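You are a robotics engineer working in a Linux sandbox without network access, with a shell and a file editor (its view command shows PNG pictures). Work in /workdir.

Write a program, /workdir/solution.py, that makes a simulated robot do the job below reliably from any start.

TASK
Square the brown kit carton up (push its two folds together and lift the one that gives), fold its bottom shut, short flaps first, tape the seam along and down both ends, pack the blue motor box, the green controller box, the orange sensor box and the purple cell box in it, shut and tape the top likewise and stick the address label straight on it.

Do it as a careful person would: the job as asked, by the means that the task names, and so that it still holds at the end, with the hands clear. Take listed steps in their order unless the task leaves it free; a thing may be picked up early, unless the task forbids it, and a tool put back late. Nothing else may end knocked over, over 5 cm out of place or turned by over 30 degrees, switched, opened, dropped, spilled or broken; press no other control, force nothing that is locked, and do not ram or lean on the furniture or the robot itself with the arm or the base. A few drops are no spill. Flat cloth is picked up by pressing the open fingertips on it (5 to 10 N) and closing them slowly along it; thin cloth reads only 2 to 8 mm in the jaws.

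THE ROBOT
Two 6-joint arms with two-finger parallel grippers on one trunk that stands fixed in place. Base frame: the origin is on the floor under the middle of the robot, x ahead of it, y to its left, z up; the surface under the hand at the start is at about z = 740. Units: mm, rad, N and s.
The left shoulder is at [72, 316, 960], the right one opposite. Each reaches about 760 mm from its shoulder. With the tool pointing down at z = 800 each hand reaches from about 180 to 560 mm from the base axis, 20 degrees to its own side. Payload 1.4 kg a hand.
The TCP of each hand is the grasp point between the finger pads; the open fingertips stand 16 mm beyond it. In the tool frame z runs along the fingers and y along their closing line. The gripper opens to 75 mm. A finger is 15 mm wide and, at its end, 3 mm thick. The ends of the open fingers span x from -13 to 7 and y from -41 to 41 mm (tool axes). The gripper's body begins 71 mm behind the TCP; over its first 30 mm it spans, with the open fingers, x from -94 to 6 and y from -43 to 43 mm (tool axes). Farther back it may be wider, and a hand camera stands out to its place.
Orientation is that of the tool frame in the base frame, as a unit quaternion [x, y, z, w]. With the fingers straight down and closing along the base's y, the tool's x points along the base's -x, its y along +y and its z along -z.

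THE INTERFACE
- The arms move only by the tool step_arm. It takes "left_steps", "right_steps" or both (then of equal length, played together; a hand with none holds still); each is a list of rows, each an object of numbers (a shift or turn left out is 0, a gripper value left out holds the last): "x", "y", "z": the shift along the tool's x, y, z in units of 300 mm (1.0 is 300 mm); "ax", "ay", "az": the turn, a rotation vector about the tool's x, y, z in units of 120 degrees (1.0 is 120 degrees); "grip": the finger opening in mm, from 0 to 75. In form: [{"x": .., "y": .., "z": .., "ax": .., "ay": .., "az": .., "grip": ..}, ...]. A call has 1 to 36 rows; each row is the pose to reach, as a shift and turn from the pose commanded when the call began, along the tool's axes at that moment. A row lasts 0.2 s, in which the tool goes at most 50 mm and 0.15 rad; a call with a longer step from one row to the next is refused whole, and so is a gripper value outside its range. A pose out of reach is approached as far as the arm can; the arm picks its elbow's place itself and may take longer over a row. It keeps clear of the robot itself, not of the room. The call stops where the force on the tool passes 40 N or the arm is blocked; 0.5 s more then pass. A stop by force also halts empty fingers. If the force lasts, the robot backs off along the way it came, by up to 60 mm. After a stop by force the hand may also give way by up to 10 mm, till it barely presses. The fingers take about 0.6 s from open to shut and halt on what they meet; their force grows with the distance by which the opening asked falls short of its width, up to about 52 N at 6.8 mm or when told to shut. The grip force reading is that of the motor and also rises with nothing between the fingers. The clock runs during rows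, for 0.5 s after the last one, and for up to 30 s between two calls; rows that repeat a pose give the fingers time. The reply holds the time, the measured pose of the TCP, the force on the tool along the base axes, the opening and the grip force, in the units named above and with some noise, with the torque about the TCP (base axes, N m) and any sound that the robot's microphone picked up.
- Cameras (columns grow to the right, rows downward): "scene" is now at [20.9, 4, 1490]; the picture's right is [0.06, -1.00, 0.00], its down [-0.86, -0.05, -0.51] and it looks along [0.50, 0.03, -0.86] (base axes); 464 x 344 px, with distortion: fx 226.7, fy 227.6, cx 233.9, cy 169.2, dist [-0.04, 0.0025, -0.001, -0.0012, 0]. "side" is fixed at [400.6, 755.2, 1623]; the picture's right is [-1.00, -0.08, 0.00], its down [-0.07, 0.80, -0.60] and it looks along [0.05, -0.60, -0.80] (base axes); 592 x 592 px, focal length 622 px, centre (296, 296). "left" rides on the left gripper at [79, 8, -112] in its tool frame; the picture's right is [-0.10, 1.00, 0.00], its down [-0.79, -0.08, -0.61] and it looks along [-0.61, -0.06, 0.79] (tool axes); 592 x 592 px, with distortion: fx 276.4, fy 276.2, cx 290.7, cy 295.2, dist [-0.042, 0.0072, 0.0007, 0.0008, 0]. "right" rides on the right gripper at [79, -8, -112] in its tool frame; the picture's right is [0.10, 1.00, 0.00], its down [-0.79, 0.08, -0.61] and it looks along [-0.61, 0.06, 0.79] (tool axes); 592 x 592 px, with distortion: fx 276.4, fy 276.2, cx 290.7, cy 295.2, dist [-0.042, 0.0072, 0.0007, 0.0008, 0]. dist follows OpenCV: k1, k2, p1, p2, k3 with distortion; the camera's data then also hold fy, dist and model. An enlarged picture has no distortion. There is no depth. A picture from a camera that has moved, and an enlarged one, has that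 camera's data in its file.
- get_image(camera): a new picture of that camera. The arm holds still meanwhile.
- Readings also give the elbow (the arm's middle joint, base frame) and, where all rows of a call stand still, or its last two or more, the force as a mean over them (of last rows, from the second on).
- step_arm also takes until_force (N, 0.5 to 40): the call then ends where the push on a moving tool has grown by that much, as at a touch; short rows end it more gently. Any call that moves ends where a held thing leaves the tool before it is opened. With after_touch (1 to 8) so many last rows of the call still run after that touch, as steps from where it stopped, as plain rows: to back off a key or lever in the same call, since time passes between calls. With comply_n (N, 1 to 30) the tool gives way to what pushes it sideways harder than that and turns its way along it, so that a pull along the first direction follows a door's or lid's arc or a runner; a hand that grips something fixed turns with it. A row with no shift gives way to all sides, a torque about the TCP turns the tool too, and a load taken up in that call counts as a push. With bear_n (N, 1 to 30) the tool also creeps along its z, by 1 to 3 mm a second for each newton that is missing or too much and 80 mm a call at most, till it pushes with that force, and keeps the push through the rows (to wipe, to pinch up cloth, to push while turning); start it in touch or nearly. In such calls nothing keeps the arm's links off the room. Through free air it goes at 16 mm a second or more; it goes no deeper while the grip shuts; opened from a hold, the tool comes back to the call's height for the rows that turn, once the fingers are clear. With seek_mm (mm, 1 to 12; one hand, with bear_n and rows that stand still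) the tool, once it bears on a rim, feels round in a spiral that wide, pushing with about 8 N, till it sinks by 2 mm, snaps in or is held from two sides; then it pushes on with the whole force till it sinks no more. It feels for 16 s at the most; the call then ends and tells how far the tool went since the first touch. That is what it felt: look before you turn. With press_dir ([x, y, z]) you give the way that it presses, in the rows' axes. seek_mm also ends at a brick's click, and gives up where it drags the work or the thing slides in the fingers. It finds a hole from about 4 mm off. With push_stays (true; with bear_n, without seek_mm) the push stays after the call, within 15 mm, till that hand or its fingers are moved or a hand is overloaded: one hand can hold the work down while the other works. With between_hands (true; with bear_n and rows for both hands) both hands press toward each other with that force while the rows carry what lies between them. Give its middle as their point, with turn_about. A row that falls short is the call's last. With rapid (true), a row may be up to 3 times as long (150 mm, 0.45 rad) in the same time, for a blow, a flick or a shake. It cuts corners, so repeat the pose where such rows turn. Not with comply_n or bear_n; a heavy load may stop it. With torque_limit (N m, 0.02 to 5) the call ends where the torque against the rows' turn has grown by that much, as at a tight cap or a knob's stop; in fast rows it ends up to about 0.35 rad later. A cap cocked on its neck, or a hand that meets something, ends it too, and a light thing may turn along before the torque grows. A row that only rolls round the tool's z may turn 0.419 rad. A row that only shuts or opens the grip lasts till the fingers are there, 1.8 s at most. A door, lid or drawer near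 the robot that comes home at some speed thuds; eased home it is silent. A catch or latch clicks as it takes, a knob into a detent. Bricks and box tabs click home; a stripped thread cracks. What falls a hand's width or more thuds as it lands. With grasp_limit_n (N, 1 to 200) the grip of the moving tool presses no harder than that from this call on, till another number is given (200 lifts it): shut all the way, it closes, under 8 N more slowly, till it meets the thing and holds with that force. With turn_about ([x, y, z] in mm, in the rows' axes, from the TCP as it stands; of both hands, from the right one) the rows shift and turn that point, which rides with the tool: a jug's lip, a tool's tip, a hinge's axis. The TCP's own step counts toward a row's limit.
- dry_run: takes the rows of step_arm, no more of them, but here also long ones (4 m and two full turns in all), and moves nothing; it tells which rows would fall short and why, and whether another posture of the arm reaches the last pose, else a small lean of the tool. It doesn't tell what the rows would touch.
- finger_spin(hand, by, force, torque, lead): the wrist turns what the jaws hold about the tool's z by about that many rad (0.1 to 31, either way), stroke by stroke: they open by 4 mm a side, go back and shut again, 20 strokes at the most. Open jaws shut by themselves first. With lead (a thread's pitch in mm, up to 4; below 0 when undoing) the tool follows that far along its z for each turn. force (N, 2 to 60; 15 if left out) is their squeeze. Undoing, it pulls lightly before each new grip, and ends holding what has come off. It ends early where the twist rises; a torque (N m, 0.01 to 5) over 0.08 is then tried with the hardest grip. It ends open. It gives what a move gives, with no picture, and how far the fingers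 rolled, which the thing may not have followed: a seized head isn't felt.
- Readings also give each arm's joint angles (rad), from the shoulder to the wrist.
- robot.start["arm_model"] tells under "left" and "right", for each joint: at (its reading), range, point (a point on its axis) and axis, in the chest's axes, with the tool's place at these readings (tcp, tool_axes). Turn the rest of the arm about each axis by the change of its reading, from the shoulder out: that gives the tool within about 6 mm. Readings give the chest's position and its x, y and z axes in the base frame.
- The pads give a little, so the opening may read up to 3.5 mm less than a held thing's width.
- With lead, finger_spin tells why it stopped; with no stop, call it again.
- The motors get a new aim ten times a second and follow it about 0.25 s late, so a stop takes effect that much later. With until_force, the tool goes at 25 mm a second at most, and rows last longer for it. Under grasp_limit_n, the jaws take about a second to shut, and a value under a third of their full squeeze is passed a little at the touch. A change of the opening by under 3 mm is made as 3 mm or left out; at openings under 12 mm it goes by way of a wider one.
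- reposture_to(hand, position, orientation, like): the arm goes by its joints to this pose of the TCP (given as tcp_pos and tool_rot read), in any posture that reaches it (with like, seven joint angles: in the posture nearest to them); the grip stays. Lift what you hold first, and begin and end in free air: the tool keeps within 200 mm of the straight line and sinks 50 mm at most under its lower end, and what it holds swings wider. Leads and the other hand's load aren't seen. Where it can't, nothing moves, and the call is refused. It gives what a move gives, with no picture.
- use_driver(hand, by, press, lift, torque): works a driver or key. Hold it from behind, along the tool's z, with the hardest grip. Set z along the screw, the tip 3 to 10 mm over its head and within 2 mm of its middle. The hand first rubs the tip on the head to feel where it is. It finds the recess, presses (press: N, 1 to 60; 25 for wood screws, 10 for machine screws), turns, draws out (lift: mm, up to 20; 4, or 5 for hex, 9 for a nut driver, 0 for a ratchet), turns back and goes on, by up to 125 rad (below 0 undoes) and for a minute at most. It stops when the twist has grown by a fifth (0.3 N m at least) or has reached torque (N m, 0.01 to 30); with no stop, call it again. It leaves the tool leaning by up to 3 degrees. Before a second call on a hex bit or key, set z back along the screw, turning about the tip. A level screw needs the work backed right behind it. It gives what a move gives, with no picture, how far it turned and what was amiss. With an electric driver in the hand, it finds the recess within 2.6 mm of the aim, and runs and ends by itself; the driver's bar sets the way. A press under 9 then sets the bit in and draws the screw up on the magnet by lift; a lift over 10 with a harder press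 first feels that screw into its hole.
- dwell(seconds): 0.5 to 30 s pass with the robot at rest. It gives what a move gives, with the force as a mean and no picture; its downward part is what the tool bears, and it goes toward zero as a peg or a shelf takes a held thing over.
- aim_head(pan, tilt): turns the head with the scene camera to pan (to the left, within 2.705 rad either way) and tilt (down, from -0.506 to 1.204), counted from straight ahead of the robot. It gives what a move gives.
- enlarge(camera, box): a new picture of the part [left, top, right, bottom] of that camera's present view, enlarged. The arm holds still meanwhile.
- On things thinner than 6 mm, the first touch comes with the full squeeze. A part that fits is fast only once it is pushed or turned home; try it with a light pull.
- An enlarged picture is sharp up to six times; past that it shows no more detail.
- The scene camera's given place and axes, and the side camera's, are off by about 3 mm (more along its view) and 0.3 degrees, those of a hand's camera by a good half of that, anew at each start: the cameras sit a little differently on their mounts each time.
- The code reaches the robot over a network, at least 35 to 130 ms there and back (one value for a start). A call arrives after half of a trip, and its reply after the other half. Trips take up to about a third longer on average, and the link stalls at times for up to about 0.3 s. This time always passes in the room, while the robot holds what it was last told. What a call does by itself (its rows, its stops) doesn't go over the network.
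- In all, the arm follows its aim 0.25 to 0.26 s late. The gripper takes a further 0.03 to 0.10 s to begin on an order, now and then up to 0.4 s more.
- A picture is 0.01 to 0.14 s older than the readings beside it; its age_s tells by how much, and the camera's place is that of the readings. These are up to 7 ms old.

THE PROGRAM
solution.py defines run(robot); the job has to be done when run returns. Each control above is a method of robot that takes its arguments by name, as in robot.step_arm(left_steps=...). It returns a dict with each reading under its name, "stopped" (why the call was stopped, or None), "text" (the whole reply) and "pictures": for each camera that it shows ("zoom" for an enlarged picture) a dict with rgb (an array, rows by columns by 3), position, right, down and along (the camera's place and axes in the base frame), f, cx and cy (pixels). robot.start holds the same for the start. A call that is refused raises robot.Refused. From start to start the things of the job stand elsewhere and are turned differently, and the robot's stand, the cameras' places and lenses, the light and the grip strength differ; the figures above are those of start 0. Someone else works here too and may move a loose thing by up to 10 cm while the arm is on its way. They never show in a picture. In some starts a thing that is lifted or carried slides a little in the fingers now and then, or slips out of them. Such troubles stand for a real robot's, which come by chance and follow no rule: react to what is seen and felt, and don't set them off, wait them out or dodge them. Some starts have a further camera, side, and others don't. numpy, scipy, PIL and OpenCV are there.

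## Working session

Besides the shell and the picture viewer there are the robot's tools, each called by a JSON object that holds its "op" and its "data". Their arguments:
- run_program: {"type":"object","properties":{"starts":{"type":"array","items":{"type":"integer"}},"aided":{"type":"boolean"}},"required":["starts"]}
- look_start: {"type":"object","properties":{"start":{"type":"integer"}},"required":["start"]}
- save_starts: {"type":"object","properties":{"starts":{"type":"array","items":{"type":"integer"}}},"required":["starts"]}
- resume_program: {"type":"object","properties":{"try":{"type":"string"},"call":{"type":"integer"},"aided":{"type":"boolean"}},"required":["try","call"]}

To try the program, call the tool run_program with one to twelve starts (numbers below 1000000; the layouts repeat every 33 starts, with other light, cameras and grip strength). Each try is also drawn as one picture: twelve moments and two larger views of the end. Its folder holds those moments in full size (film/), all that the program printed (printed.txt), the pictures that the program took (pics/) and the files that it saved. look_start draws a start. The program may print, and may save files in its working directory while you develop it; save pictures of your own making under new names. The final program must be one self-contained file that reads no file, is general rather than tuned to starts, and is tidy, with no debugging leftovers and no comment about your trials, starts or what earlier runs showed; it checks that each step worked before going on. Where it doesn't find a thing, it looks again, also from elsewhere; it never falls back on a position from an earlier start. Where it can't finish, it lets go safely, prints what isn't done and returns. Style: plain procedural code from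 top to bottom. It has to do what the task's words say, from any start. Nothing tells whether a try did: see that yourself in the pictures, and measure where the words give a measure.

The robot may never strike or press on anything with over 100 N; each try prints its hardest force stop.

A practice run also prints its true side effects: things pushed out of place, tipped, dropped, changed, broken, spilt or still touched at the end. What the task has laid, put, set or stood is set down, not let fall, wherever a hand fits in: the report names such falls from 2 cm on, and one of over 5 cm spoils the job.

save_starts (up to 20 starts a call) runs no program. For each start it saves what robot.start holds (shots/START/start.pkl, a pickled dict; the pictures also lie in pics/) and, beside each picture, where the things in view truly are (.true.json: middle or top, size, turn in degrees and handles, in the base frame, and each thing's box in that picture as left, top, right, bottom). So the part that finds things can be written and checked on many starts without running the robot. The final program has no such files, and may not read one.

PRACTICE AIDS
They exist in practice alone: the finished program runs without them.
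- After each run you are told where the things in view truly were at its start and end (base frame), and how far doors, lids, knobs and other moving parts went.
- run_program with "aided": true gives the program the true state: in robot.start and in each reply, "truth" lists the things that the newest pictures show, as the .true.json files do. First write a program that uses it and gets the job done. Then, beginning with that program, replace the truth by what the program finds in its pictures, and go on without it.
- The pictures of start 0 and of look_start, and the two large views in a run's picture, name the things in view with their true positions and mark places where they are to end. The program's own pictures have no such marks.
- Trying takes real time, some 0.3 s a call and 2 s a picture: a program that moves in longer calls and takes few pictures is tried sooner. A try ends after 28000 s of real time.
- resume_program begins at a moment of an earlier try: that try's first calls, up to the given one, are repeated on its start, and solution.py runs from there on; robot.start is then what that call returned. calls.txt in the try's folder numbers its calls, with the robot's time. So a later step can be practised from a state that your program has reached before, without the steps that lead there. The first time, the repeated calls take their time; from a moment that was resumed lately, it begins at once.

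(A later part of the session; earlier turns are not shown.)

View /workdir/v/a.png

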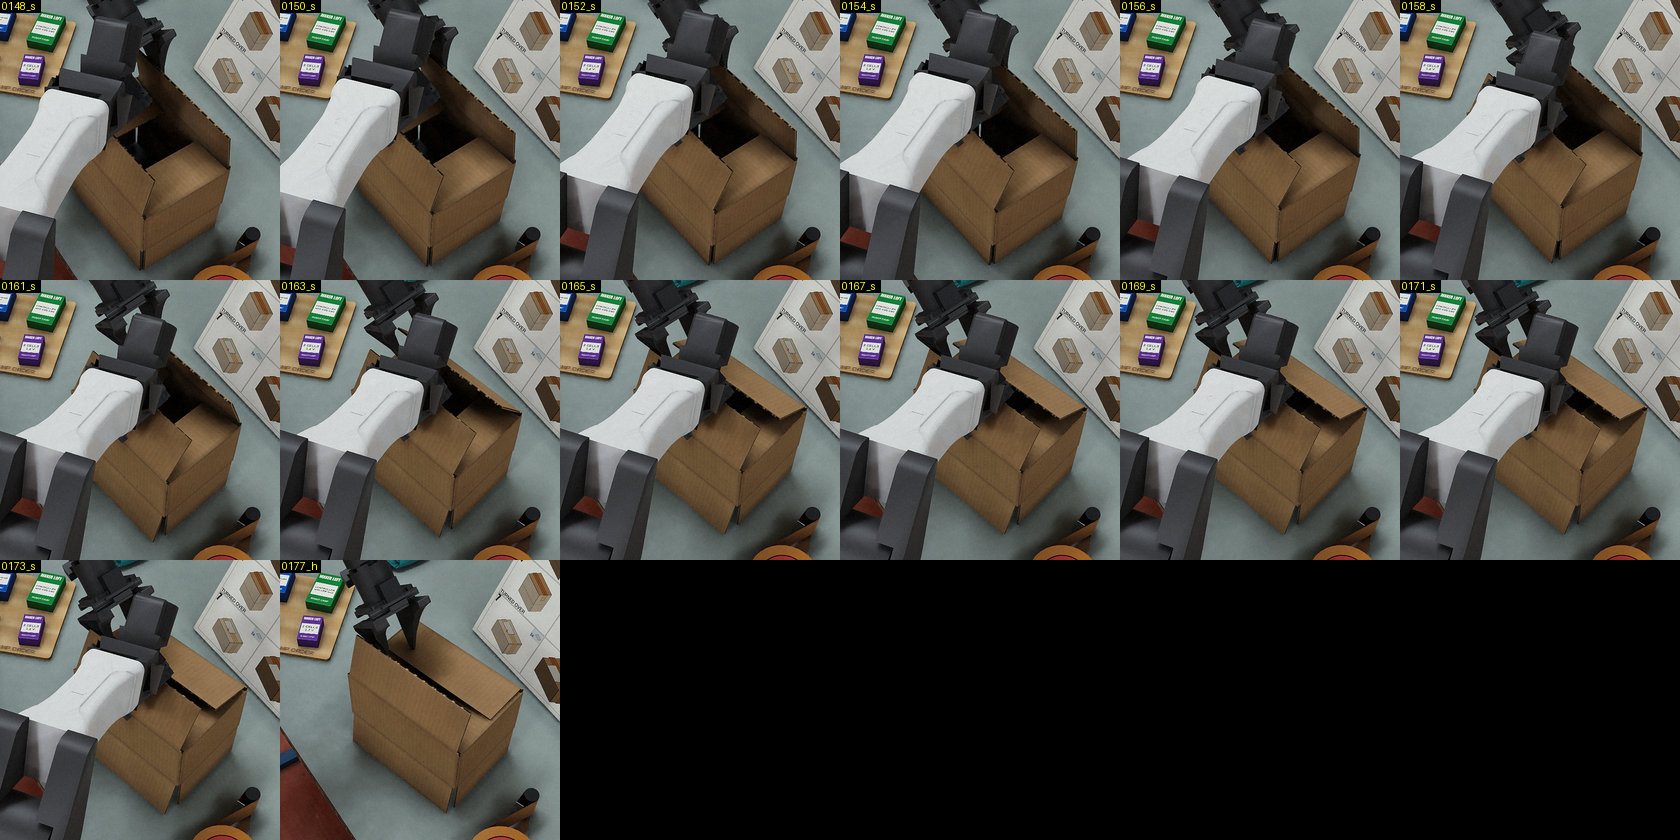

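```bash
cd /workdir; ls; cat src/ORDER; wc -l src/*.py exp/common.py; cat src/base.py
```

```text
a1.py
a10.py
a11.py
a12.py
a13.py
a14.py
a15.py
a2.py
a3.py
a4.py
a5.py
a6.py
a7.py
a8.py
a9.py
b1.py
b2.py
dry.py
exp
lib.py
mk.py
pics
runs
sheet.py
shots
solution.py
src
start0
tab.py
tm.py
v
base.py see.py cal.py carton.py square.py turn.py flaps.py
  302 src/base.py
  122 src/cal.py
   79 src/carton.py
  133 src/dev.py
   90 src/flaps.py
  201 src/see.py
   97 src/square.py
   53 src/turn.py
  121 exp/common.py
 1198 total
import itertools
import math
import numpy as np
import cv2
from scipy.spatial.transform import Rotation

HANDS = ("left", "right")
SIDE = {"left": 1.0, "right": -1.0}
TABLE = 740.0
X, Y, Z = np.eye(3)
S = {}


class Trouble(Exception):
    """A step that cannot be finished."""


# ---------------------------------------------------------------- geometry

def vec(*a):
    return np.array(a, float)


def unit(v):
    v = np.asarray(v, float)
    return v / np.linalg.norm(v)


def spin(w):
    """The rotation by a rotation vector in rad."""
    return cv2.Rodrigues(np.asarray(w, float))[0]


def rot(axis, deg):
    return spin(unit(axis) * math.radians(deg))


def rotvec(R):
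    return Rotation.from_matrix(R).as_rotvec()


def pose(p, R=np.eye(3)):
    T = np.eye(4)
    T[:3, :3] = R
    T[:3, 3] = p
    return T


def inv(T):
    return pose(-T[:3, :3].T @ T[:3, 3], T[:3, :3].T)


def at(T, p):
    return np.asarray(p, float) @ T[:3, :3].T + T[:3, 3]


def nudge(x):
    """A small change of pose from three shifts in mm and three turns in degrees."""
    return pose(x[:3], spin(np.radians(x[3:6])))


def shifted(T, d):
    return pose(T[:3, 3] + np.asarray(d, float), T[:3, :3])


def turned(T, point, axis, deg):
    R = rot(axis, deg)
    return pose(point + R @ (T[:3, 3] - point), R @ T[:3, :3])


def tool_axes(z, x):
    """Tool orientation with the fingers along z and the hand camera toward x."""
    z = unit(z)
    y = unit(np.cross(z, x))
    return np.column_stack([np.cross(y, z), y, z])


def blend(A, B, t):
    w = rotvec(A[:3, :3].T @ B[:3, :3])
    return pose(A[:3, 3] + t * (B[:3, 3] - A[:3, 3]), A[:3, :3] @ spin(w * t))


def gap(A, B):
    return np.linalg.norm(A[:3, 3] - B[:3, 3]), np.linalg.norm(rotvec(A[:3, :3].T @ B[:3, :3]))


# ---------------------------------------------------------------- kinematics

LOW = vec(-2.583, -1.536, 0.035, -1.536, 0.035, -2.059)
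HIGH = vec(3.019, 2.059, 3.054, 1.536, 3.107, 2.059)
WRIST = vec(-44.0, 0.0, -166.3)
UPPER, FORE, FORE_BEND, NECK = 264.0, math.hypot(60, 245), math.atan2(60, 245), 74.0
TIP = vec(-3.0, 0.0, 16.0)
STIFF = vec(80, 80, 80, 10, 11, 10)
FLEX = np.radians([0.06, 0.06, 0.06, 0.5, 0.5, 0.5])


def chain(hand, q):
    """Points and axes of the six joints, and the tool pose, for joint angles q."""
    s = SIDE[hand]
    points = np.array([[60, 0, 919], [80, 0, 960], [80, 0, 1224], [20, 0, 1469], [20, 0, 1543], [20, 0, 1543.0]])
    points[:, 1] = 300 * s
    axes = np.array([-s * Z, Y, Y, Y, -s * X, Y])
    T = pose([64, 133.7 * s, 1543], np.column_stack([X, s * Z, -s * Y]))
    for i in range(5, -1, -1):
        R = spin(axes[i] * q[i])
        points[i + 1:] = (points[i + 1:] - points[i]) @ R.T + points[i]
        axes[i + 1:] = axes[i + 1:] @ R.T
        T = pose(R @ (T[:3, 3] - points[i]) + points[i], R @ T[:3, :3])
    return points, axes, T


def joints_for(hand, T):
    """Joint angles for a tool pose and their least distance from a limit in rad (below 0: out of reach)."""
    s = SIDE[hand]
    w = at(T, WRIST) - vec(60, 300 * s, 960)
    swing = math.atan2(w[1], w[0])
    c, n = math.cos(swing), math.sin(swing)
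    R = np.array([[c, n, 0], [-n, c, 0], [0, 0, 1]]) @ T[:3, :3]
    z = R[:, 2]
    q5 = math.acos(max(-1, min(1, -s * z[1])))
    pitch = math.atan2(z[0], z[2])
    if pitch < -1.0:
        pitch += 2 * math.pi
    out = math.hypot(w[0], w[1]) - 20 - NECK * math.sin(pitch)
    up = w[2] - NECK * math.cos(pitch)
    d = math.hypot(out, up)
    bend = math.acos(max(-1, min(1, (d * d - UPPER ** 2 - FORE ** 2) / (2 * UPPER * FORE))))
    q2 = math.atan2(out, up) - math.atan2(FORE * math.sin(bend), UPPER + FORE * math.cos(bend))
    q3 = bend + FORE_BEND
    ref = vec(math.cos(pitch), 0, -math.sin(pitch))
    q6 = math.atan2(-s * np.cross(ref, R[:, 0]) @ z, ref @ R[:, 0])
    q = vec(-s * swing, q2, q3, pitch - q2 - q3, q5, q6)
    margin = min((q - LOW).min(), (HIGH - q).min(), (UPPER + FORE - d) / 150)
    return q, margin


def weight_torque(hand, q):
    """What the arm's own weight does to each joint, in N m."""
    points, axes, T = chain(hand, q)
    centres = np.vstack([points[1], (points[1:4] + points[2:5]) / 2, points[4], at(T, [-27, 0, -101])])
    weights = vec(0, 13.7, 9.8, 4.4, 3.9, 7.2)
    total = np.cumsum(weights[::-1])[::-1]
    levers = np.cumsum((centres * weights[:, None])[::-1], 0)[::-1] - total[:, None] * points
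    return (axes[:, 1] * levers[:, 0] - axes[:, 0] * levers[:, 1]) / 1000


def true_pose(hand, q, error=None):
    """Where the tool truly is at motor angles q; error holds the joints' zero errors and the arm's base error."""
    error = S["error"][hand] if error is None else error
    base = pose([60, 300 * SIDE[hand], 920])
    T = chain(hand, q + np.radians(error[:6]) + FLEX * weight_torque(hand, q))[2]
    return base @ nudge(error[6:12]) @ inv(base) @ T


def motor_joints(hand, T):
    """Motor angles that put the tool truly at T, and their least distance from a limit."""
    error = S["error"][hand]
    base = pose([60, 300 * SIDE[hand], 920])
    q, margin = joints_for(hand, base @ inv(nudge(error[6:12])) @ inv(base) @ T)
    q = q - np.radians(error[:6]) - FLEX * weight_torque(hand, q)
    straight = 1 - math.cos(max(0.0, q[2] - FORE_BEND) / 2)
    return q, min(margin, (q - LOW).min(), (HIGH - q).min(), straight * 3.4)


def reach_margin(hand, poses):
    return min(motor_joints(hand, T)[1] for T in poses)


def joint_path(hand, A, B):
    """Poses from A to B along which the joints turn evenly."""
    a, b = motor_joints(hand, A)[0], motor_joints(hand, B)[0]
    n = max(1, math.ceil(np.abs(b - a).max() / 0.3))
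    return [true_pose(hand, a + (b - a) * i / n) for i in range(1, n)] + [B]


def tip_pose(point, R, tip=TIP):
    return pose(np.asarray(point, float) - R @ tip, R)


def give(hand, q, push, point):
    """How far each joint has to be wound up for the tool to exert push (N) at one of its points."""
    points, axes, T = chain(hand, q)
    return (axes * np.cross(at(T, point) - points, np.asarray(push, float))).sum(1) / 1000 * (1 / STIFF + FLEX)


def pressing(hand, T, push, point=TIP):
    """The pose to command so that the soft arm rests at T while it exerts push (N) at a point of the tool."""
    q = motor_joints(hand, T)[0]
    return true_pose(hand, q + give(hand, q, push, point))


def carrying(hand, q):
    """Motor angles that make up for the weight of what the hand holds."""
    weight, point = S["load"].get(hand, (0.0, TIP))
    return q + give(hand, q, weight * Z, point) if weight else q


# ---------------------------------------------------------------- moving

def begin(robot):
    S["robot"] = robot
    S["reply"] = robot.start
    S["error"] = {h: np.zeros(12) for h in HANDS}
    S["load"] = {}
    S["sent"] = {h: read_pose(h) for h in HANDS}
    S["aim"] = {h: where(h) for h in HANDS}


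def read_pose(hand):
    r = S["reply"]
    return pose(r[hand + "_tcp_pos"], Rotation.from_quat(r[hand + "_tool_rot"]).as_matrix())


def under_load(hand, q):
    """Motor angles q with the give of the links under what the hand is pressing on."""
    return q - FLEX * STIFF * (joints_for(hand, S["sent"][hand])[0] - q)


def where(hand):
    return true_pose(hand, under_load(hand, joints_for(hand, read_pose(hand))[0]))


def force(hand):
    return np.array(S["reply"][hand + "_wrist_force"], float)


def width(hand):
    return S["reply"][hand + "_width"]


def call(name, **args):
    r = getattr(S["robot"], name)(**args)
    if "left_tcp_pos" in r:
        S["reply"] = r
    return r


def row_for(start, T, grip):
    D = inv(start) @ T
    row = dict(zip(("x", "y", "z"), map(float, D[:3, 3] / 300)))
    row.update(zip(("ax", "ay", "az"), map(float, rotvec(D[:3, :3]) / math.radians(120))))
    if grip is not None:
        row["grip"] = float(grip)
    return row


def move(paths, speed=200.0, turn=0.68, grips=None, hold=0, **options):
    """Takes the hands through their lists of poses together; tells why it stopped early, or None."""
    paths = {h: ([p] if isinstance(p, np.ndarray) and p.ndim == 2 else list(p)) for h, p in paths.items()}
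    grips = grips or {}
    for h in grips:
        paths.setdefault(h, [S["aim"][h]])
    last = {h: S["aim"][h] for h in paths}
    aims = []
    for k in range(max(len(p) for p in paths.values())):
        goal = {h: p[min(k, len(p) - 1)] for h, p in paths.items()}
        gaps = [gap(last[h], goal[h]) for h in paths]
        n = max(1, math.ceil(max(max(d / speed, a / turn) for d, a in gaps) / 0.2 - 1e-6))
        aims += [{h: blend(last[h], goal[h], (i + 1) / n) for h in paths} for i in range(n)]
        last = goal
    aims += [last] * hold
    if speed > 225 or turn > 0.7:
        options["rapid"] = True
    rows = []
    for aim in aims:
        solved = {h: motor_joints(h, T) for h, T in aim.items()}
        for h, (q, margin) in solved.items():
            if margin < 0:
                raise Trouble(f"the {h} hand can't reach {aim[h][:3, 3].round()} with joints {np.degrees(q).round()}")
        rows.append({h: chain(h, carrying(h, q))[2] for h, (q, margin) in solved.items()})
    first = 0
    while first < len(rows):
        end = first + 1
        while end < min(len(rows), first + 36) and all(gap(S["sent"][h], T)[1] < 2.0 for h, T in rows[end].items()):
            end += 1
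        steps = {h + "_steps": [row_for(S["sent"][h], row[h], grips.get(h)) for row in rows[first:end]] for h in paths}
        reply = call("step_arm", **steps, **options)
        if reply["stopped"] or "as far as the arm can" in reply["text"]:
            for h in paths:
                S["sent"][h] = read_pose(h)
                S["aim"][h] = where(h)
            return reply["stopped"] or "out of reach"
        S["sent"].update(rows[end - 1])
        S["aim"].update(aims[end - 1])
        first = end
    return None


def travel(goals, **options):
    """A quick move through free air, by the joints."""
    return move({h: joint_path(h, S["aim"][h], T) for h, T in goals.items()}, speed=350, turn=1.2, **options)


def settle(goals, within=1.5, tries=2):
    """Makes up for the joints' friction till the fingertips are at their goals."""
    for _ in range(tries):
        off = {h: at(T, TIP) - at(where(h), TIP) for h, T in goals.items()}
        paths = {h: shifted(S["aim"][h], d * min(1.0, 8 / np.linalg.norm(d))) for h, d in off.items() if np.linalg.norm(d) > within}
        if not paths:
            return
        move(paths)
```

```bash
cd /workdir; cat src/flaps.py; cat exp/fl2.py; cat src/dev.py; cat exp/common.py
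```

```text
# ---------------------------------------------------------------- folding flaps

STRADDLE = 42


def mouth(stance, x):
    """The middle of the carton's upper opening, the way along its seam (to the right) and the way across it (ahead)."""
    return at(carton_pose(stance, x), [0, 0, 0]) + HIGH_WALL / 2 * Z, *heading(x[2])


def from_side(hand, u, lean, ahead):
    """Fingers pointing down, inward from the hand's own side and a little ahead, with the camera outward."""
    inward = SIDE[hand] * u
    return rot(u, ahead) @ tool_axes(math.sin(math.radians(lean)) * inward - math.cos(math.radians(lean)) * Z, -inward)


def on_flap(hinge, inward, angle, R, tip=TIP, radius=None):
    """A fingertip on the outside of a flap that is folded in by an angle: the tool's pose, the way into the flap, the fingertip."""
    a = math.radians(angle)
    along, into = math.cos(a) * Z + math.sin(a) * inward, math.cos(a) * inward - math.sin(a) * Z
    radius = radius or np.interp(angle, (-45, 0, 35, 90), (75, 54, 62, 53))
    return tip_pose(hinge + radius * along - np.interp(angle, (110, 165), (5, 11)) * into, R, tip), into, tip


def shortfall(hand, T, way, tip):
    """How far a fingertip lags behind its place along a way, in mm and as the push in N that would make up for it."""
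    lag = (at(T, tip) - at(where(hand), tip)) @ way
    return lag, lag / ((at(pressing(hand, T, way, tip), tip) - at(T, tip)) @ way)


def fold(steps, push, brace=None):
    """Hands fold flaps in step by step, pushing as hard as the creases turn out to need.
    brace is a hand that holds against that: its pose, the way it holds, its fingertip and its downward push."""
    push, more = dict.fromkeys(steps[0], push), 0.0
    for step in steps:
        for _ in range(3):
            goal = {h: pressing(h, T, push[h] * into, tip) for h, (T, into, tip) in step.items()}
            if brace:
                hand, B, way, point, down = brace
                goal[hand] = pressing(hand, B, (more - sum(push[h] * step[h][1] @ way for h in step)) * way - down * Z, point)
            if move(goal, speed=110):
                return
            lags = {h: shortfall(h, *s) for h, s in step.items()}
            push = {h: float(np.clip(push[h] + 0.8 * lags[h][1], 3, 13)) for h in step}
            if brace:
                more = float(np.clip(more + 0.6 * shortfall(hand, B, way, point)[1], -3, 3))
            snap('s','side',vec(440,0,918),420); tell(str({h:((at(where(h), tip)-at(T, tip)).round().tolist(),round(push[h],1),force(h).round(0).tolist()) for h,(T,into,tip) in step.items()})+' %.1f'%more)
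            if all(lags[h][0] < 7 or push[h] == 13 or step[h][1][2] < -0.95 for h in step):
                break


def fold_short_flaps(o, u, w, deepest):
    def step(angle):
        return {h: on_flap(o - SIDE[h] * (LONG + CARD) / 2 * u - CARD * Z + 12 * w, SIDE[h] * u, angle,
                           from_side(h, u, np.interp(angle, (110, 165), (30, 11)), 12)) for h in HANDS}

    def free(angle, up=0):
        return {h: shifted(s[0], up * Z) for h, s in step(angle).items()}

    travel(free(-35, 50), grips={h: 0 for h in HANDS})
    together([free(-35), free(-12)], speed=100)
    fold([step(a) for a in (5, 22, 40, 62, 85, 105, 125, deepest - 15, deepest)], 5)
    together([free(deepest - 15), free(125), free(100), free(60, 20), free(60, 90)], speed=120)


def seam_hold(o, u, along):
    return tip_pose(o + along * u + 5 * Z, from_side("left", u, 45, 0))


def fold_long_flaps(o, u, w):
    """Folds both long flaps down; the left hand ends astride the seam and holds them there."""
    half, hook = (SHORT + CARD) / 2, TIP + STRADDLE / 2 * Y

    def far(angle, radius=None, along=-70):
        return on_flap(o + along * u + half * w, -w, angle, from_side("left", u, 45, np.interp(angle, (30, 80), (12, 0))), hook, radius)

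    def near(angle, radius=None):
        return on_flap(o - 40 * u - half * w, w, angle, rot(u, 22) @ leaning(u, -32), TIP, radius)

    travel({"left": shifted(far(-18, along=-45)[0], 50 * Z), "right": shifted(near(-40)[0], 50 * Z)}, grips={"left": STRADDLE, "right": 0})
    move({"left": [far(-22, 48, -45)[0], far(-8, 44, -45)[0]], "right": [near(-40)[0], near(-20)[0]]}, speed=100)
    flat = near(90, 48)
    fold([{"right": s} for s in (near(0), near(20), near(40), near(62), flat)], 5, ("left", far(8, 44, -45)[0], -w, hook, 0))
    move({"left": [far(-8, 48, -45)[0], far(-8)[0]], "right": pressing("right", flat[0], -14 * Z)}, speed=100); show('braced')
    fold([{"left": far(a)} for a in (8, 24, 42, 64, 88)], 7, ("right", flat[0], w, TIP, 14))
    move({"left": pressing("left", seam_hold(o, u, -70), -17 * Z), "right": pressing("right", flat[0], -7 * Z)}, speed=80); show('both')
    R = where("right")
    move({"right": [R, shifted(R, 25 * Z + 25 * u - 25 * w), shifted(R, 60 * Z + 120 * u - 60 * w)]}, speed=150)
def run(robot):
    restore(robot,BLOB); x=S['x']; o,u,w=mouth('bottom up',x)
    fold_long_flaps(o,u,w)
    travel({'right':PARK['right']}); show('held',['left']); snap('h','side',o,420); tell()
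    mark('held')


# ---------------------------------------------------------------- development only
import pickle, os, json, copy, time
np.set_printoptions(precision=1, suppress=True, linewidth=170)
_call = call
_print = print


def print(*a, **k):
    with open("out.txt", "a") as f:
        _print(*a, **k, file=f)


DEV = {"n": 0, "t0": time.time()}


def call(name, **args):
    r = _call(name, **args)
    DEV["n"] += 1
    DEV["truth"] = r.get("truth", DEV.get("truth"))
    with open("log.txt", "a") as f:
        a = {k: (len(v) if k.endswith("steps") else v) for k, v in args.items()}
        keep = [l for l in r["text"].split("\n") if not l.startswith(("chest", "head", "left_elbow", "right_elbow"))]
        f.write(f"#{DEV['n']} {name} {a} real {time.time()-DEV['t0']:.1f} stopped={r.get('stopped')} | " + " | ".join(keep) + "\n")
    return r


_move = move


def move(*a, **k):
    out = _move(*a, **k)
    with open("rec.jsonl", "a") as f:
        r = S["reply"]
        f.write(json.dumps({"n": DEV["n"], "t": r["t"], "stop": out, "truth": r.get("truth"), **{h: {"aim": S["aim"][h].tolist(), "T": where(h).tolist(), "F": r[h + "_wrist_force"], "M": r[h + "_torque"], "w": width(h)} for h in HANDS}}) + "\n")
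    return out


def mark(name):
    """Saves the program's state so that a try can be resumed here."""
    print(f"== mark {name} call {DEV['n']} t {S['reply']['t']}")
    st = {k: v for k, v in S.items() if k not in ("robot", "reply")}
    st["lens"] = {c: dict({k: v for k, v in p.items() if k not in ("brown", "light")}, rgb=np.zeros(p["rgb"].shape, np.uint8)) for c, p in st.get("lens", {}).items()}
    pickle.dump((DEV["n"], st), open(f"mark_{name}.pkl", "wb"))


def restore(robot, blob):
    import base64, zlib
    n, st = pickle.loads(zlib.decompress(base64.b64decode(blob)))
    S.update(st)
    S.setdefault("load", {})
    S["robot"] = robot
    S["reply"] = robot.start
    DEV["n"] = n


def show(tag="", hands=HANDS):
    for h in hands:
        T, A = where(h), S["aim"][h]
        print(f"[{DEV['n']}] {tag} {h[0]} tip {at(T,TIP)} off {at(T,TIP)-at(A,TIP)} roff {np.degrees(rotvec(T[:3,:3]@A[:3,:3].T))} F {force(h)} w {width(h)} m {motor_joints(h,A)[1]:.2f}", (S["reply"]["stopped"] or "")[:70])


def snap(name, camera="side", centre=None, span=None):
    """Debug picture: the whole view, or an enlargement round a point (span in mm)."""
    from PIL import Image
    if centre is None:
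        r = call("get_image", camera=camera)
        p = r["pictures"][camera]
    else:
        c = S.setdefault("devcams", {}).get(camera)
        if c is None or camera in HANDS:
            c = call("get_image", camera=camera)["pictures"][camera]
            c = S["devcams"][camera] = dict({k: v for k, v in c.items() if k != "rgb"}, shape=c["rgb"].shape)
        d = np.asarray(centre, float) - c["position"]
        z = d @ c["along"]
        u, v, half = c["cx"] + c["f"] * (d @ c["right"]) / z, c["cy"] + c["f"] * (d @ c["down"]) / z, c["f"] * span / z / 2
        H, W = c["shape"][:2]
        hv = half * H / W
        r = call("enlarge", camera=camera, box=[int(max(0, u - half)), int(max(0, v - hv)), int(min(W, u + half)), int(min(H, v + hv))])
        p = r["pictures"]["zoom"]
    Image.fromarray(np.asarray(p["rgb"], np.uint8)).save(f"s{DEV['n']:04d}_{name}.png")
    return p


def truth(name=None):
    T = {t["name"].replace("brown kit ", ""): t for t in DEV.get("truth") or []}
    return T if name is None else T.get(name)


def tell(tag=""):
    T = truth()
    out = []
    for n, t in T.items():
        if "now" in t:
            if abs(t["now"]) > 0.95: out.append(f"{''.join(w[0] for w in n.split()[1:])}={t['now']:.1f}")
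    c = T.get("carton")
    print(f"[{DEV['n']}] {tag} carton", c and (c["centre"], c["yaw"], c["tilt"]), " ".join(sorted(out)))


def note(name, thing):
    pickle.dump((thing, {k: v for k, v in S.items() if k != "robot"}, DEV.get("truth")), open(f"n{DEV['n']:04d}_{name}.pkl", "wb"))


def start_no():
    return int(os.getcwd().split("start")[-1].split("_")[0])


def true_carton():
    """(stance, numbers, flaps) from the truth of the panels in view."""
    from scipy.optimize import least_squares
    T = truth(); obs = {}; flaps = dict(S.get("flaps", {})); ang = None
    for n, t in T.items():
        w = n.split()
        if n == "carton": obs["front"] = t["centre"]
        elif w[0] == "carton" and w[-1] == "wall": obs[w[1]] = t["centre"]; ang = t["now"] if w[1] != "back" else 180 - t["now"]
        elif w[0] == "carton" and w[-1] == "flap":
            k = (w[1], -1 if w[2] == "bottom" else 1); obs[k] = t["centre"]; flaps[k] = t["now"]
    if len(obs) < 3: return None
    c = np.mean(list(obs.values()), 0); best = None
    for st in STANCES:
        for yaw in (-90, 90):
            def f(x):
                B = tube(st, x, flaps)
                return np.concatenate([B[k][0][:3, 3] - v for k, v in obs.items()] + [[0 if ang is None else 3 * (x[3] - ang)]])
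            r = least_squares(f, [c[0], c[1], yaw, ang or 90], max_nfev=12)
            if best is None or r.cost < best[0]: best = (r.cost, st, r.x, yaw)
    return best[1], best[2], flaps, math.sqrt(2 * best[0] / len(obs))


def report(stance, x, share):
    t = true_carton() if DEV.get("truth") else None
    print(f"[{DEV['n']}] SEEN {stance} {x} share {share:.2f}", f"TRUE {t[0]} {t[1]} rms {t[3]:.1f} err {x - t[1]}" if t else "")
def lean(u, w, inward, forward):
    z = math.tan(math.radians(inward))*u + math.tan(math.radians(forward))*w - Z
    return tool_axes(z, -w)
def frame():
    t=truth('carton'); a=math.radians(t['yaw']); u=vec(math.cos(a),math.sin(a),0)
    return vec(*t['centre'][:2],TABLE),u,np.cross(Z,u)
def ang():
    t=truth('carton right wall') or truth('carton left wall')
    return t['now'] if t else 180-truth('carton back wall')['now']
def tipsnap(name,h,half=50,cy=262):
    from PIL import Image
    r=call('enlarge',camera=h,box=[290-half,cy-half,290+half,cy+half])
    Image.fromarray(np.asarray(r['pictures']['zoom']['rgb'],np.uint8)).save(f"s{DEV['n']:04d}_{name}{h[0]}.png")
def axes():
    T=S['carton']; return T[:3,3],T[:3,0],T[:3,1]
def peek(name,span=520,cam='side'):
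    o,u,w=axes(); snap(name,cam,o+40*u+60*Z,span); tell(name)
def state(tag=''):
    call('enlarge',camera='side',box=[100,100,500,500]) if False else None
    tell(tag)
def look_from(hand,eye,target,tiltdeg=25):
    best=None
    for roll in range(0,360,10):
        R=tool_axes(target-eye,rot(Z,roll)@X+0.3*Z*math.sin(math.radians(roll)))@rot(Y,tiltdeg); T=pose(eye-R@vec(79,0,-112),R)
        m=min(motor_joints(hand,T)[1],0.4); low=at(T,[[0,41,16],[0,-41,16],[-94,0,-90]])[:,2].min()
        sc=m+min(low-830,0)*0.01
        if best is None or sc>best[0]: best=(sc,T)
    return best
def savepic(name,p):
    from PIL import Image
    Image.fromarray(np.asarray(p['rgb'],np.uint8)).save(f"s{DEV['n']:04d}_{name}.png"); pickle.dump(p,open(f"p{DEV['n']:04d}_{name}.pkl",'wb'))
OFF=vec(4.5,4.5,0)
def gun_truth():
    g=truth('red tape gun'); return pose(vec(*g['centre'])+OFF,rot(Z,g['yaw']))@pose([141.5,-50.5,0])
def grasp(b,x=-200,flip=False):
    b=math.radians(b); return pose([x,33.5,-4],tool_axes(vec(math.sin(b),0,-math.cos(b)),X if flip else -X))
def gun_at(p,s,psi):
    a=math.radians(psi); x=-(math.cos(a)*Z+math.sin(a)*s); z=np.cross(Z,s); return pose(p,np.column_stack([x,np.cross(z,x),z]))
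def gunlines():
    def box(c,h):
        pts=CORNERS*h+c; return [pts[[i,j]] for i in range(8) for j in range(i) if np.abs(CORNERS[i]-CORNERS[j]).sum()==2]
    def cyl(c,r,h):
        a=np.linspace(0,2*np.pi,40); return [np.column_stack([c[0]+r*np.cos(a),c[1]+r*np.sin(a),np.full(40,z)]) for z in (-h,h)]
    return box(vec(-234.5,33.5,0),vec(64.5,10,16.5))+cyl((0,0),12,25)+cyl((-107,58.5),54.5,25)+[np.array([[-12,26,-25],[-12,26,25.]])]
def overlay(name,p,lines):
    im=cv2.resize(np.ascontiguousarray(p['rgb'],np.uint8),None,fx=1.5,fy=1.5,interpolation=cv2.INTER_CUBIC)
    for l in lines: cv2.polylines(im,[np.int32((project(p,p['C'],l)*1.5+0.25)*8)],False,(0,255,0),1,cv2.LINE_AA,3)
    cv2.imwrite(f"s{DEV['n']:04d}_{name}.png",im[...,::-1]); pickle.dump(p,open(f"p{DEV['n']:04d}_{name}.pkl",'wb'))
def gunpic(name,G,cam='scene',pts=None):
    p=picture(cam,at(G,CORNERS*(175,85,30)+(-143,50,0)) if pts is None else pts); overlay(name,p,[at(G,l) for l in gunlines()]); return p
def grip(h,g,hold=0,**o): return move({},grips={h:g},hold=hold,**o)
def gun_now(): return where('right')@inv(S['g2'])
def gun_aim(G,F=0*Z): return pressing('right',G@S['g2'],F,inv(S['g2'])[:3,3])
def gshow(tag,o,s):
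    G=gun_now(); A=S['aim']['right']@inv(S['g2']); B=np.column_stack([s,np.cross(Z,s),Z])
    psi=lambda G: math.degrees(math.atan2(-G[:3,0]@s,-G[2,0]))
    t=truth('red tape gun')
    print(f"[{DEV['n']}] {tag} roller {(G[:3,3]-o)@B} psi {psi(G):.1f} roll {math.degrees(math.asin(G[2,2])):.1f} aim-at {(A[:3,3]-G[:3,3])@B} F {force('right')@B} w {width('right')}",S['reply']['stopped'] or '',[l for l in S['reply']['text'].split('\n') if 'sound' in l or 'hear' in l])
def views(name,c,span=260,cams=('side','scene')):
    for cam in cams: snap(name+cam[:2],cam,c,span)
EDGE=vec(6,0,16)
def side_pose(h,O,u,w,half,a,gam=45):
    n=SIDE[h]*u; a=math.radians(a); g=math.radians(gam); d=math.cos(a)*w-math.sin(a)*Z
    return tip_pose(O-half*n,tool_axes(math.cos(g)*d+math.sin(g)*n,n),EDGE),n
def go(seq,**k): return move({h:[p[h] for p in seq] for h in seq[0]},**k)
def slide(O,u,half,O2,u2):
    def P(O,u,out=0,f=0):
        return {h:pressing(h,tip_pose(O-SIDE[h]*(half+out)*u,lean(u,np.cross(Z,u),35*SIDE[h],0)),f*SIDE[h]*u) for h in HANDS}
    travel(P(O+130*Z,u,50),grips={h:0 for h in HANDS})
    go([P(O,u,25),P(O,u,0,3)],speed=120); snap('s1'); tell(); show('s1')
    go([P(O2+3*Z,u2,0,3)],speed=120); snap('s2'); tell(); show('s2')
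    go([P(O2,u2,25),P(O2+130*Z,u2,50)],speed=150)
def quarter(O,u,half,O2,u2,top,dz=34,dw=0,f=7,opening=50,gam=35):
    def raw(h,t,a0,lift=True,out=0):
        c=O+(O2-O)*t; uu=unit(u+(u2-u)*t); ww=np.cross(Z,uu)
        if lift: c[2]=top
        return side_pose(h,c+rot(-uu,90*t)@(dz*Z+dw*ww),uu,ww,half+out,a0+90*t,gam)
    def margin(h,a0): return min(motor_joints(h,pressing(h,T,f*n,EDGE))[1] for T,n in [raw(h,t,a0,l) for t in (0,1) for l in (0,1)]+[raw(h,0.5,a0)])
    A0={h:max(range(10,45,2),key=lambda a:margin(h,a)) for h in HANDS}; print(A0,{h:margin(h,A0[h]) for h in HANDS})
    def P(t,lift=False,out=0,f=0,up=0,da=0):
        r={}
        for h in HANDS:
            T,n=raw(h,t,A0[h]+da,lift,out); r[h]=shifted(pressing(h,T,f*n+0.5*lift*Z,EDGE),up*Z)
        return r
    travel(P(0,out=60,up=50,da=5),grips={h:opening for h in HANDS})
    go([P(0,out=45),P(0,out=15)],speed=120); settle(P(0,out=15)); show('beside')
    go([P(0),P(0,f=f)],speed=70); show('squeezed'); snap('sq'); tell()
    go([P(0,True,f=f)],speed=120); show('lifted'); snap('li'); tell()
    go([P(t,True,f=f) for t in np.linspace(0,1,7)[1:]],speed=120); show('turned'); snap('tu'); tell()
    go([P(1,f=f)],speed=60); show('down')
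    go([P(1),P(1,out=20,da=-5),P(1,out=50,up=60,da=-25)],speed=100); snap('fr'); tell(); print(truth('carton'))
def hull_points(opening):
    o=opening/2; pts=[]
    for z,x0,t in ((16,-10,3),(0,-22,6),(-17,-40,12),(-32,-60,20),(-43,-96,27),(-66,-96,27)):
        for x in np.linspace(x0,6,1+math.ceil((6-x0)/18)): pts+=[(x,sg*(o+d),z) for sg in (-1,1) for d in (0,t)]
    pts+=[(x,y,z) for x in (-94,-69,-44,-19,6) for y in (-43,0,43) for z in (-66,-82)]
    pts+=[(-44+29*math.cos(a),29*math.sin(a),z) for a in np.arange(8)*math.pi/4 for z in (-105,-135,-165,-195)]
    pts+=[(x,0,-118) for x in (0,20,40,60)]+[(x,y,z) for x,z in ((62,-118),(79,-100),(96,-118),(79,-135)) for y in (-21,21)]
    return np.array(pts,float)
def quarter2(O,u,half,O2,u2,top,dz=42,dw=0,f=8,opening=40,gam=45,gam2=45,pics=True,A0=None):
    def raw(h,t,a0,lift=True,out=0):
        c=O+(O2-O)*t; uu=unit(u+(u2-u)*t); ww=np.cross(Z,uu)
        if lift: c[2]=top
        return side_pose(h,c+rot(-uu,90*t)@(dz*Z+dw*ww),uu,ww,half+out,a0+90*t,gam+(gam2-gam)*t)
    def margin(h,a0): return min(motor_joints(h,pressing(h,T,f*n,EDGE))[1] for T,n in [raw(h,t,a0,l) for t in (0,1) for l in (0,1)]+[raw(h,0.5,a0)])
    A0=A0 or {h:max(range(10,45,2),key=lambda a:margin(h,a)) for h in HANDS}; print(A0,{h:round(margin(h,A0[h]),2) for h in HANDS})
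    def P(t,lift=False,out=0,f=0,up=0,da=0):
        r={}
        for h in HANDS:
            T,n=raw(h,t,A0[h]+da,lift,out); r[h]=shifted(pressing(h,T,f*n+0.7*lift*Z,EDGE),up*Z)
        return r
    def look(n):
        if pics: snap(n); tell()
    travel(P(0,out=50,up=60,da=8),grips={h:opening for h in HANDS})
    go([P(0,out=35),P(0,out=12)],speed=120); settle(P(0,out=12)); show('beside')
    go([P(0),P(0,f=f)],speed=70); show('squeezed'); look('sq')
    go([P(0,True,f=f)],speed=80); show('lifted'); look('li')
    for ts in (np.split(np.linspace(0,1,7)[1:],3) if pics else [np.linspace(0,1,7)[1:]]):
        go([P(t,True,f=f) for t in ts],speed=120); show('turned'); look('tu')
    go([P(1,f=f)],speed=60); show('down'); look('do')
    go([P(1),P(1,out=20,da=-5),P(1,out=50,up=60,da=-25)],speed=100); snap('fr'); tell(); print(truth('carton'))
```

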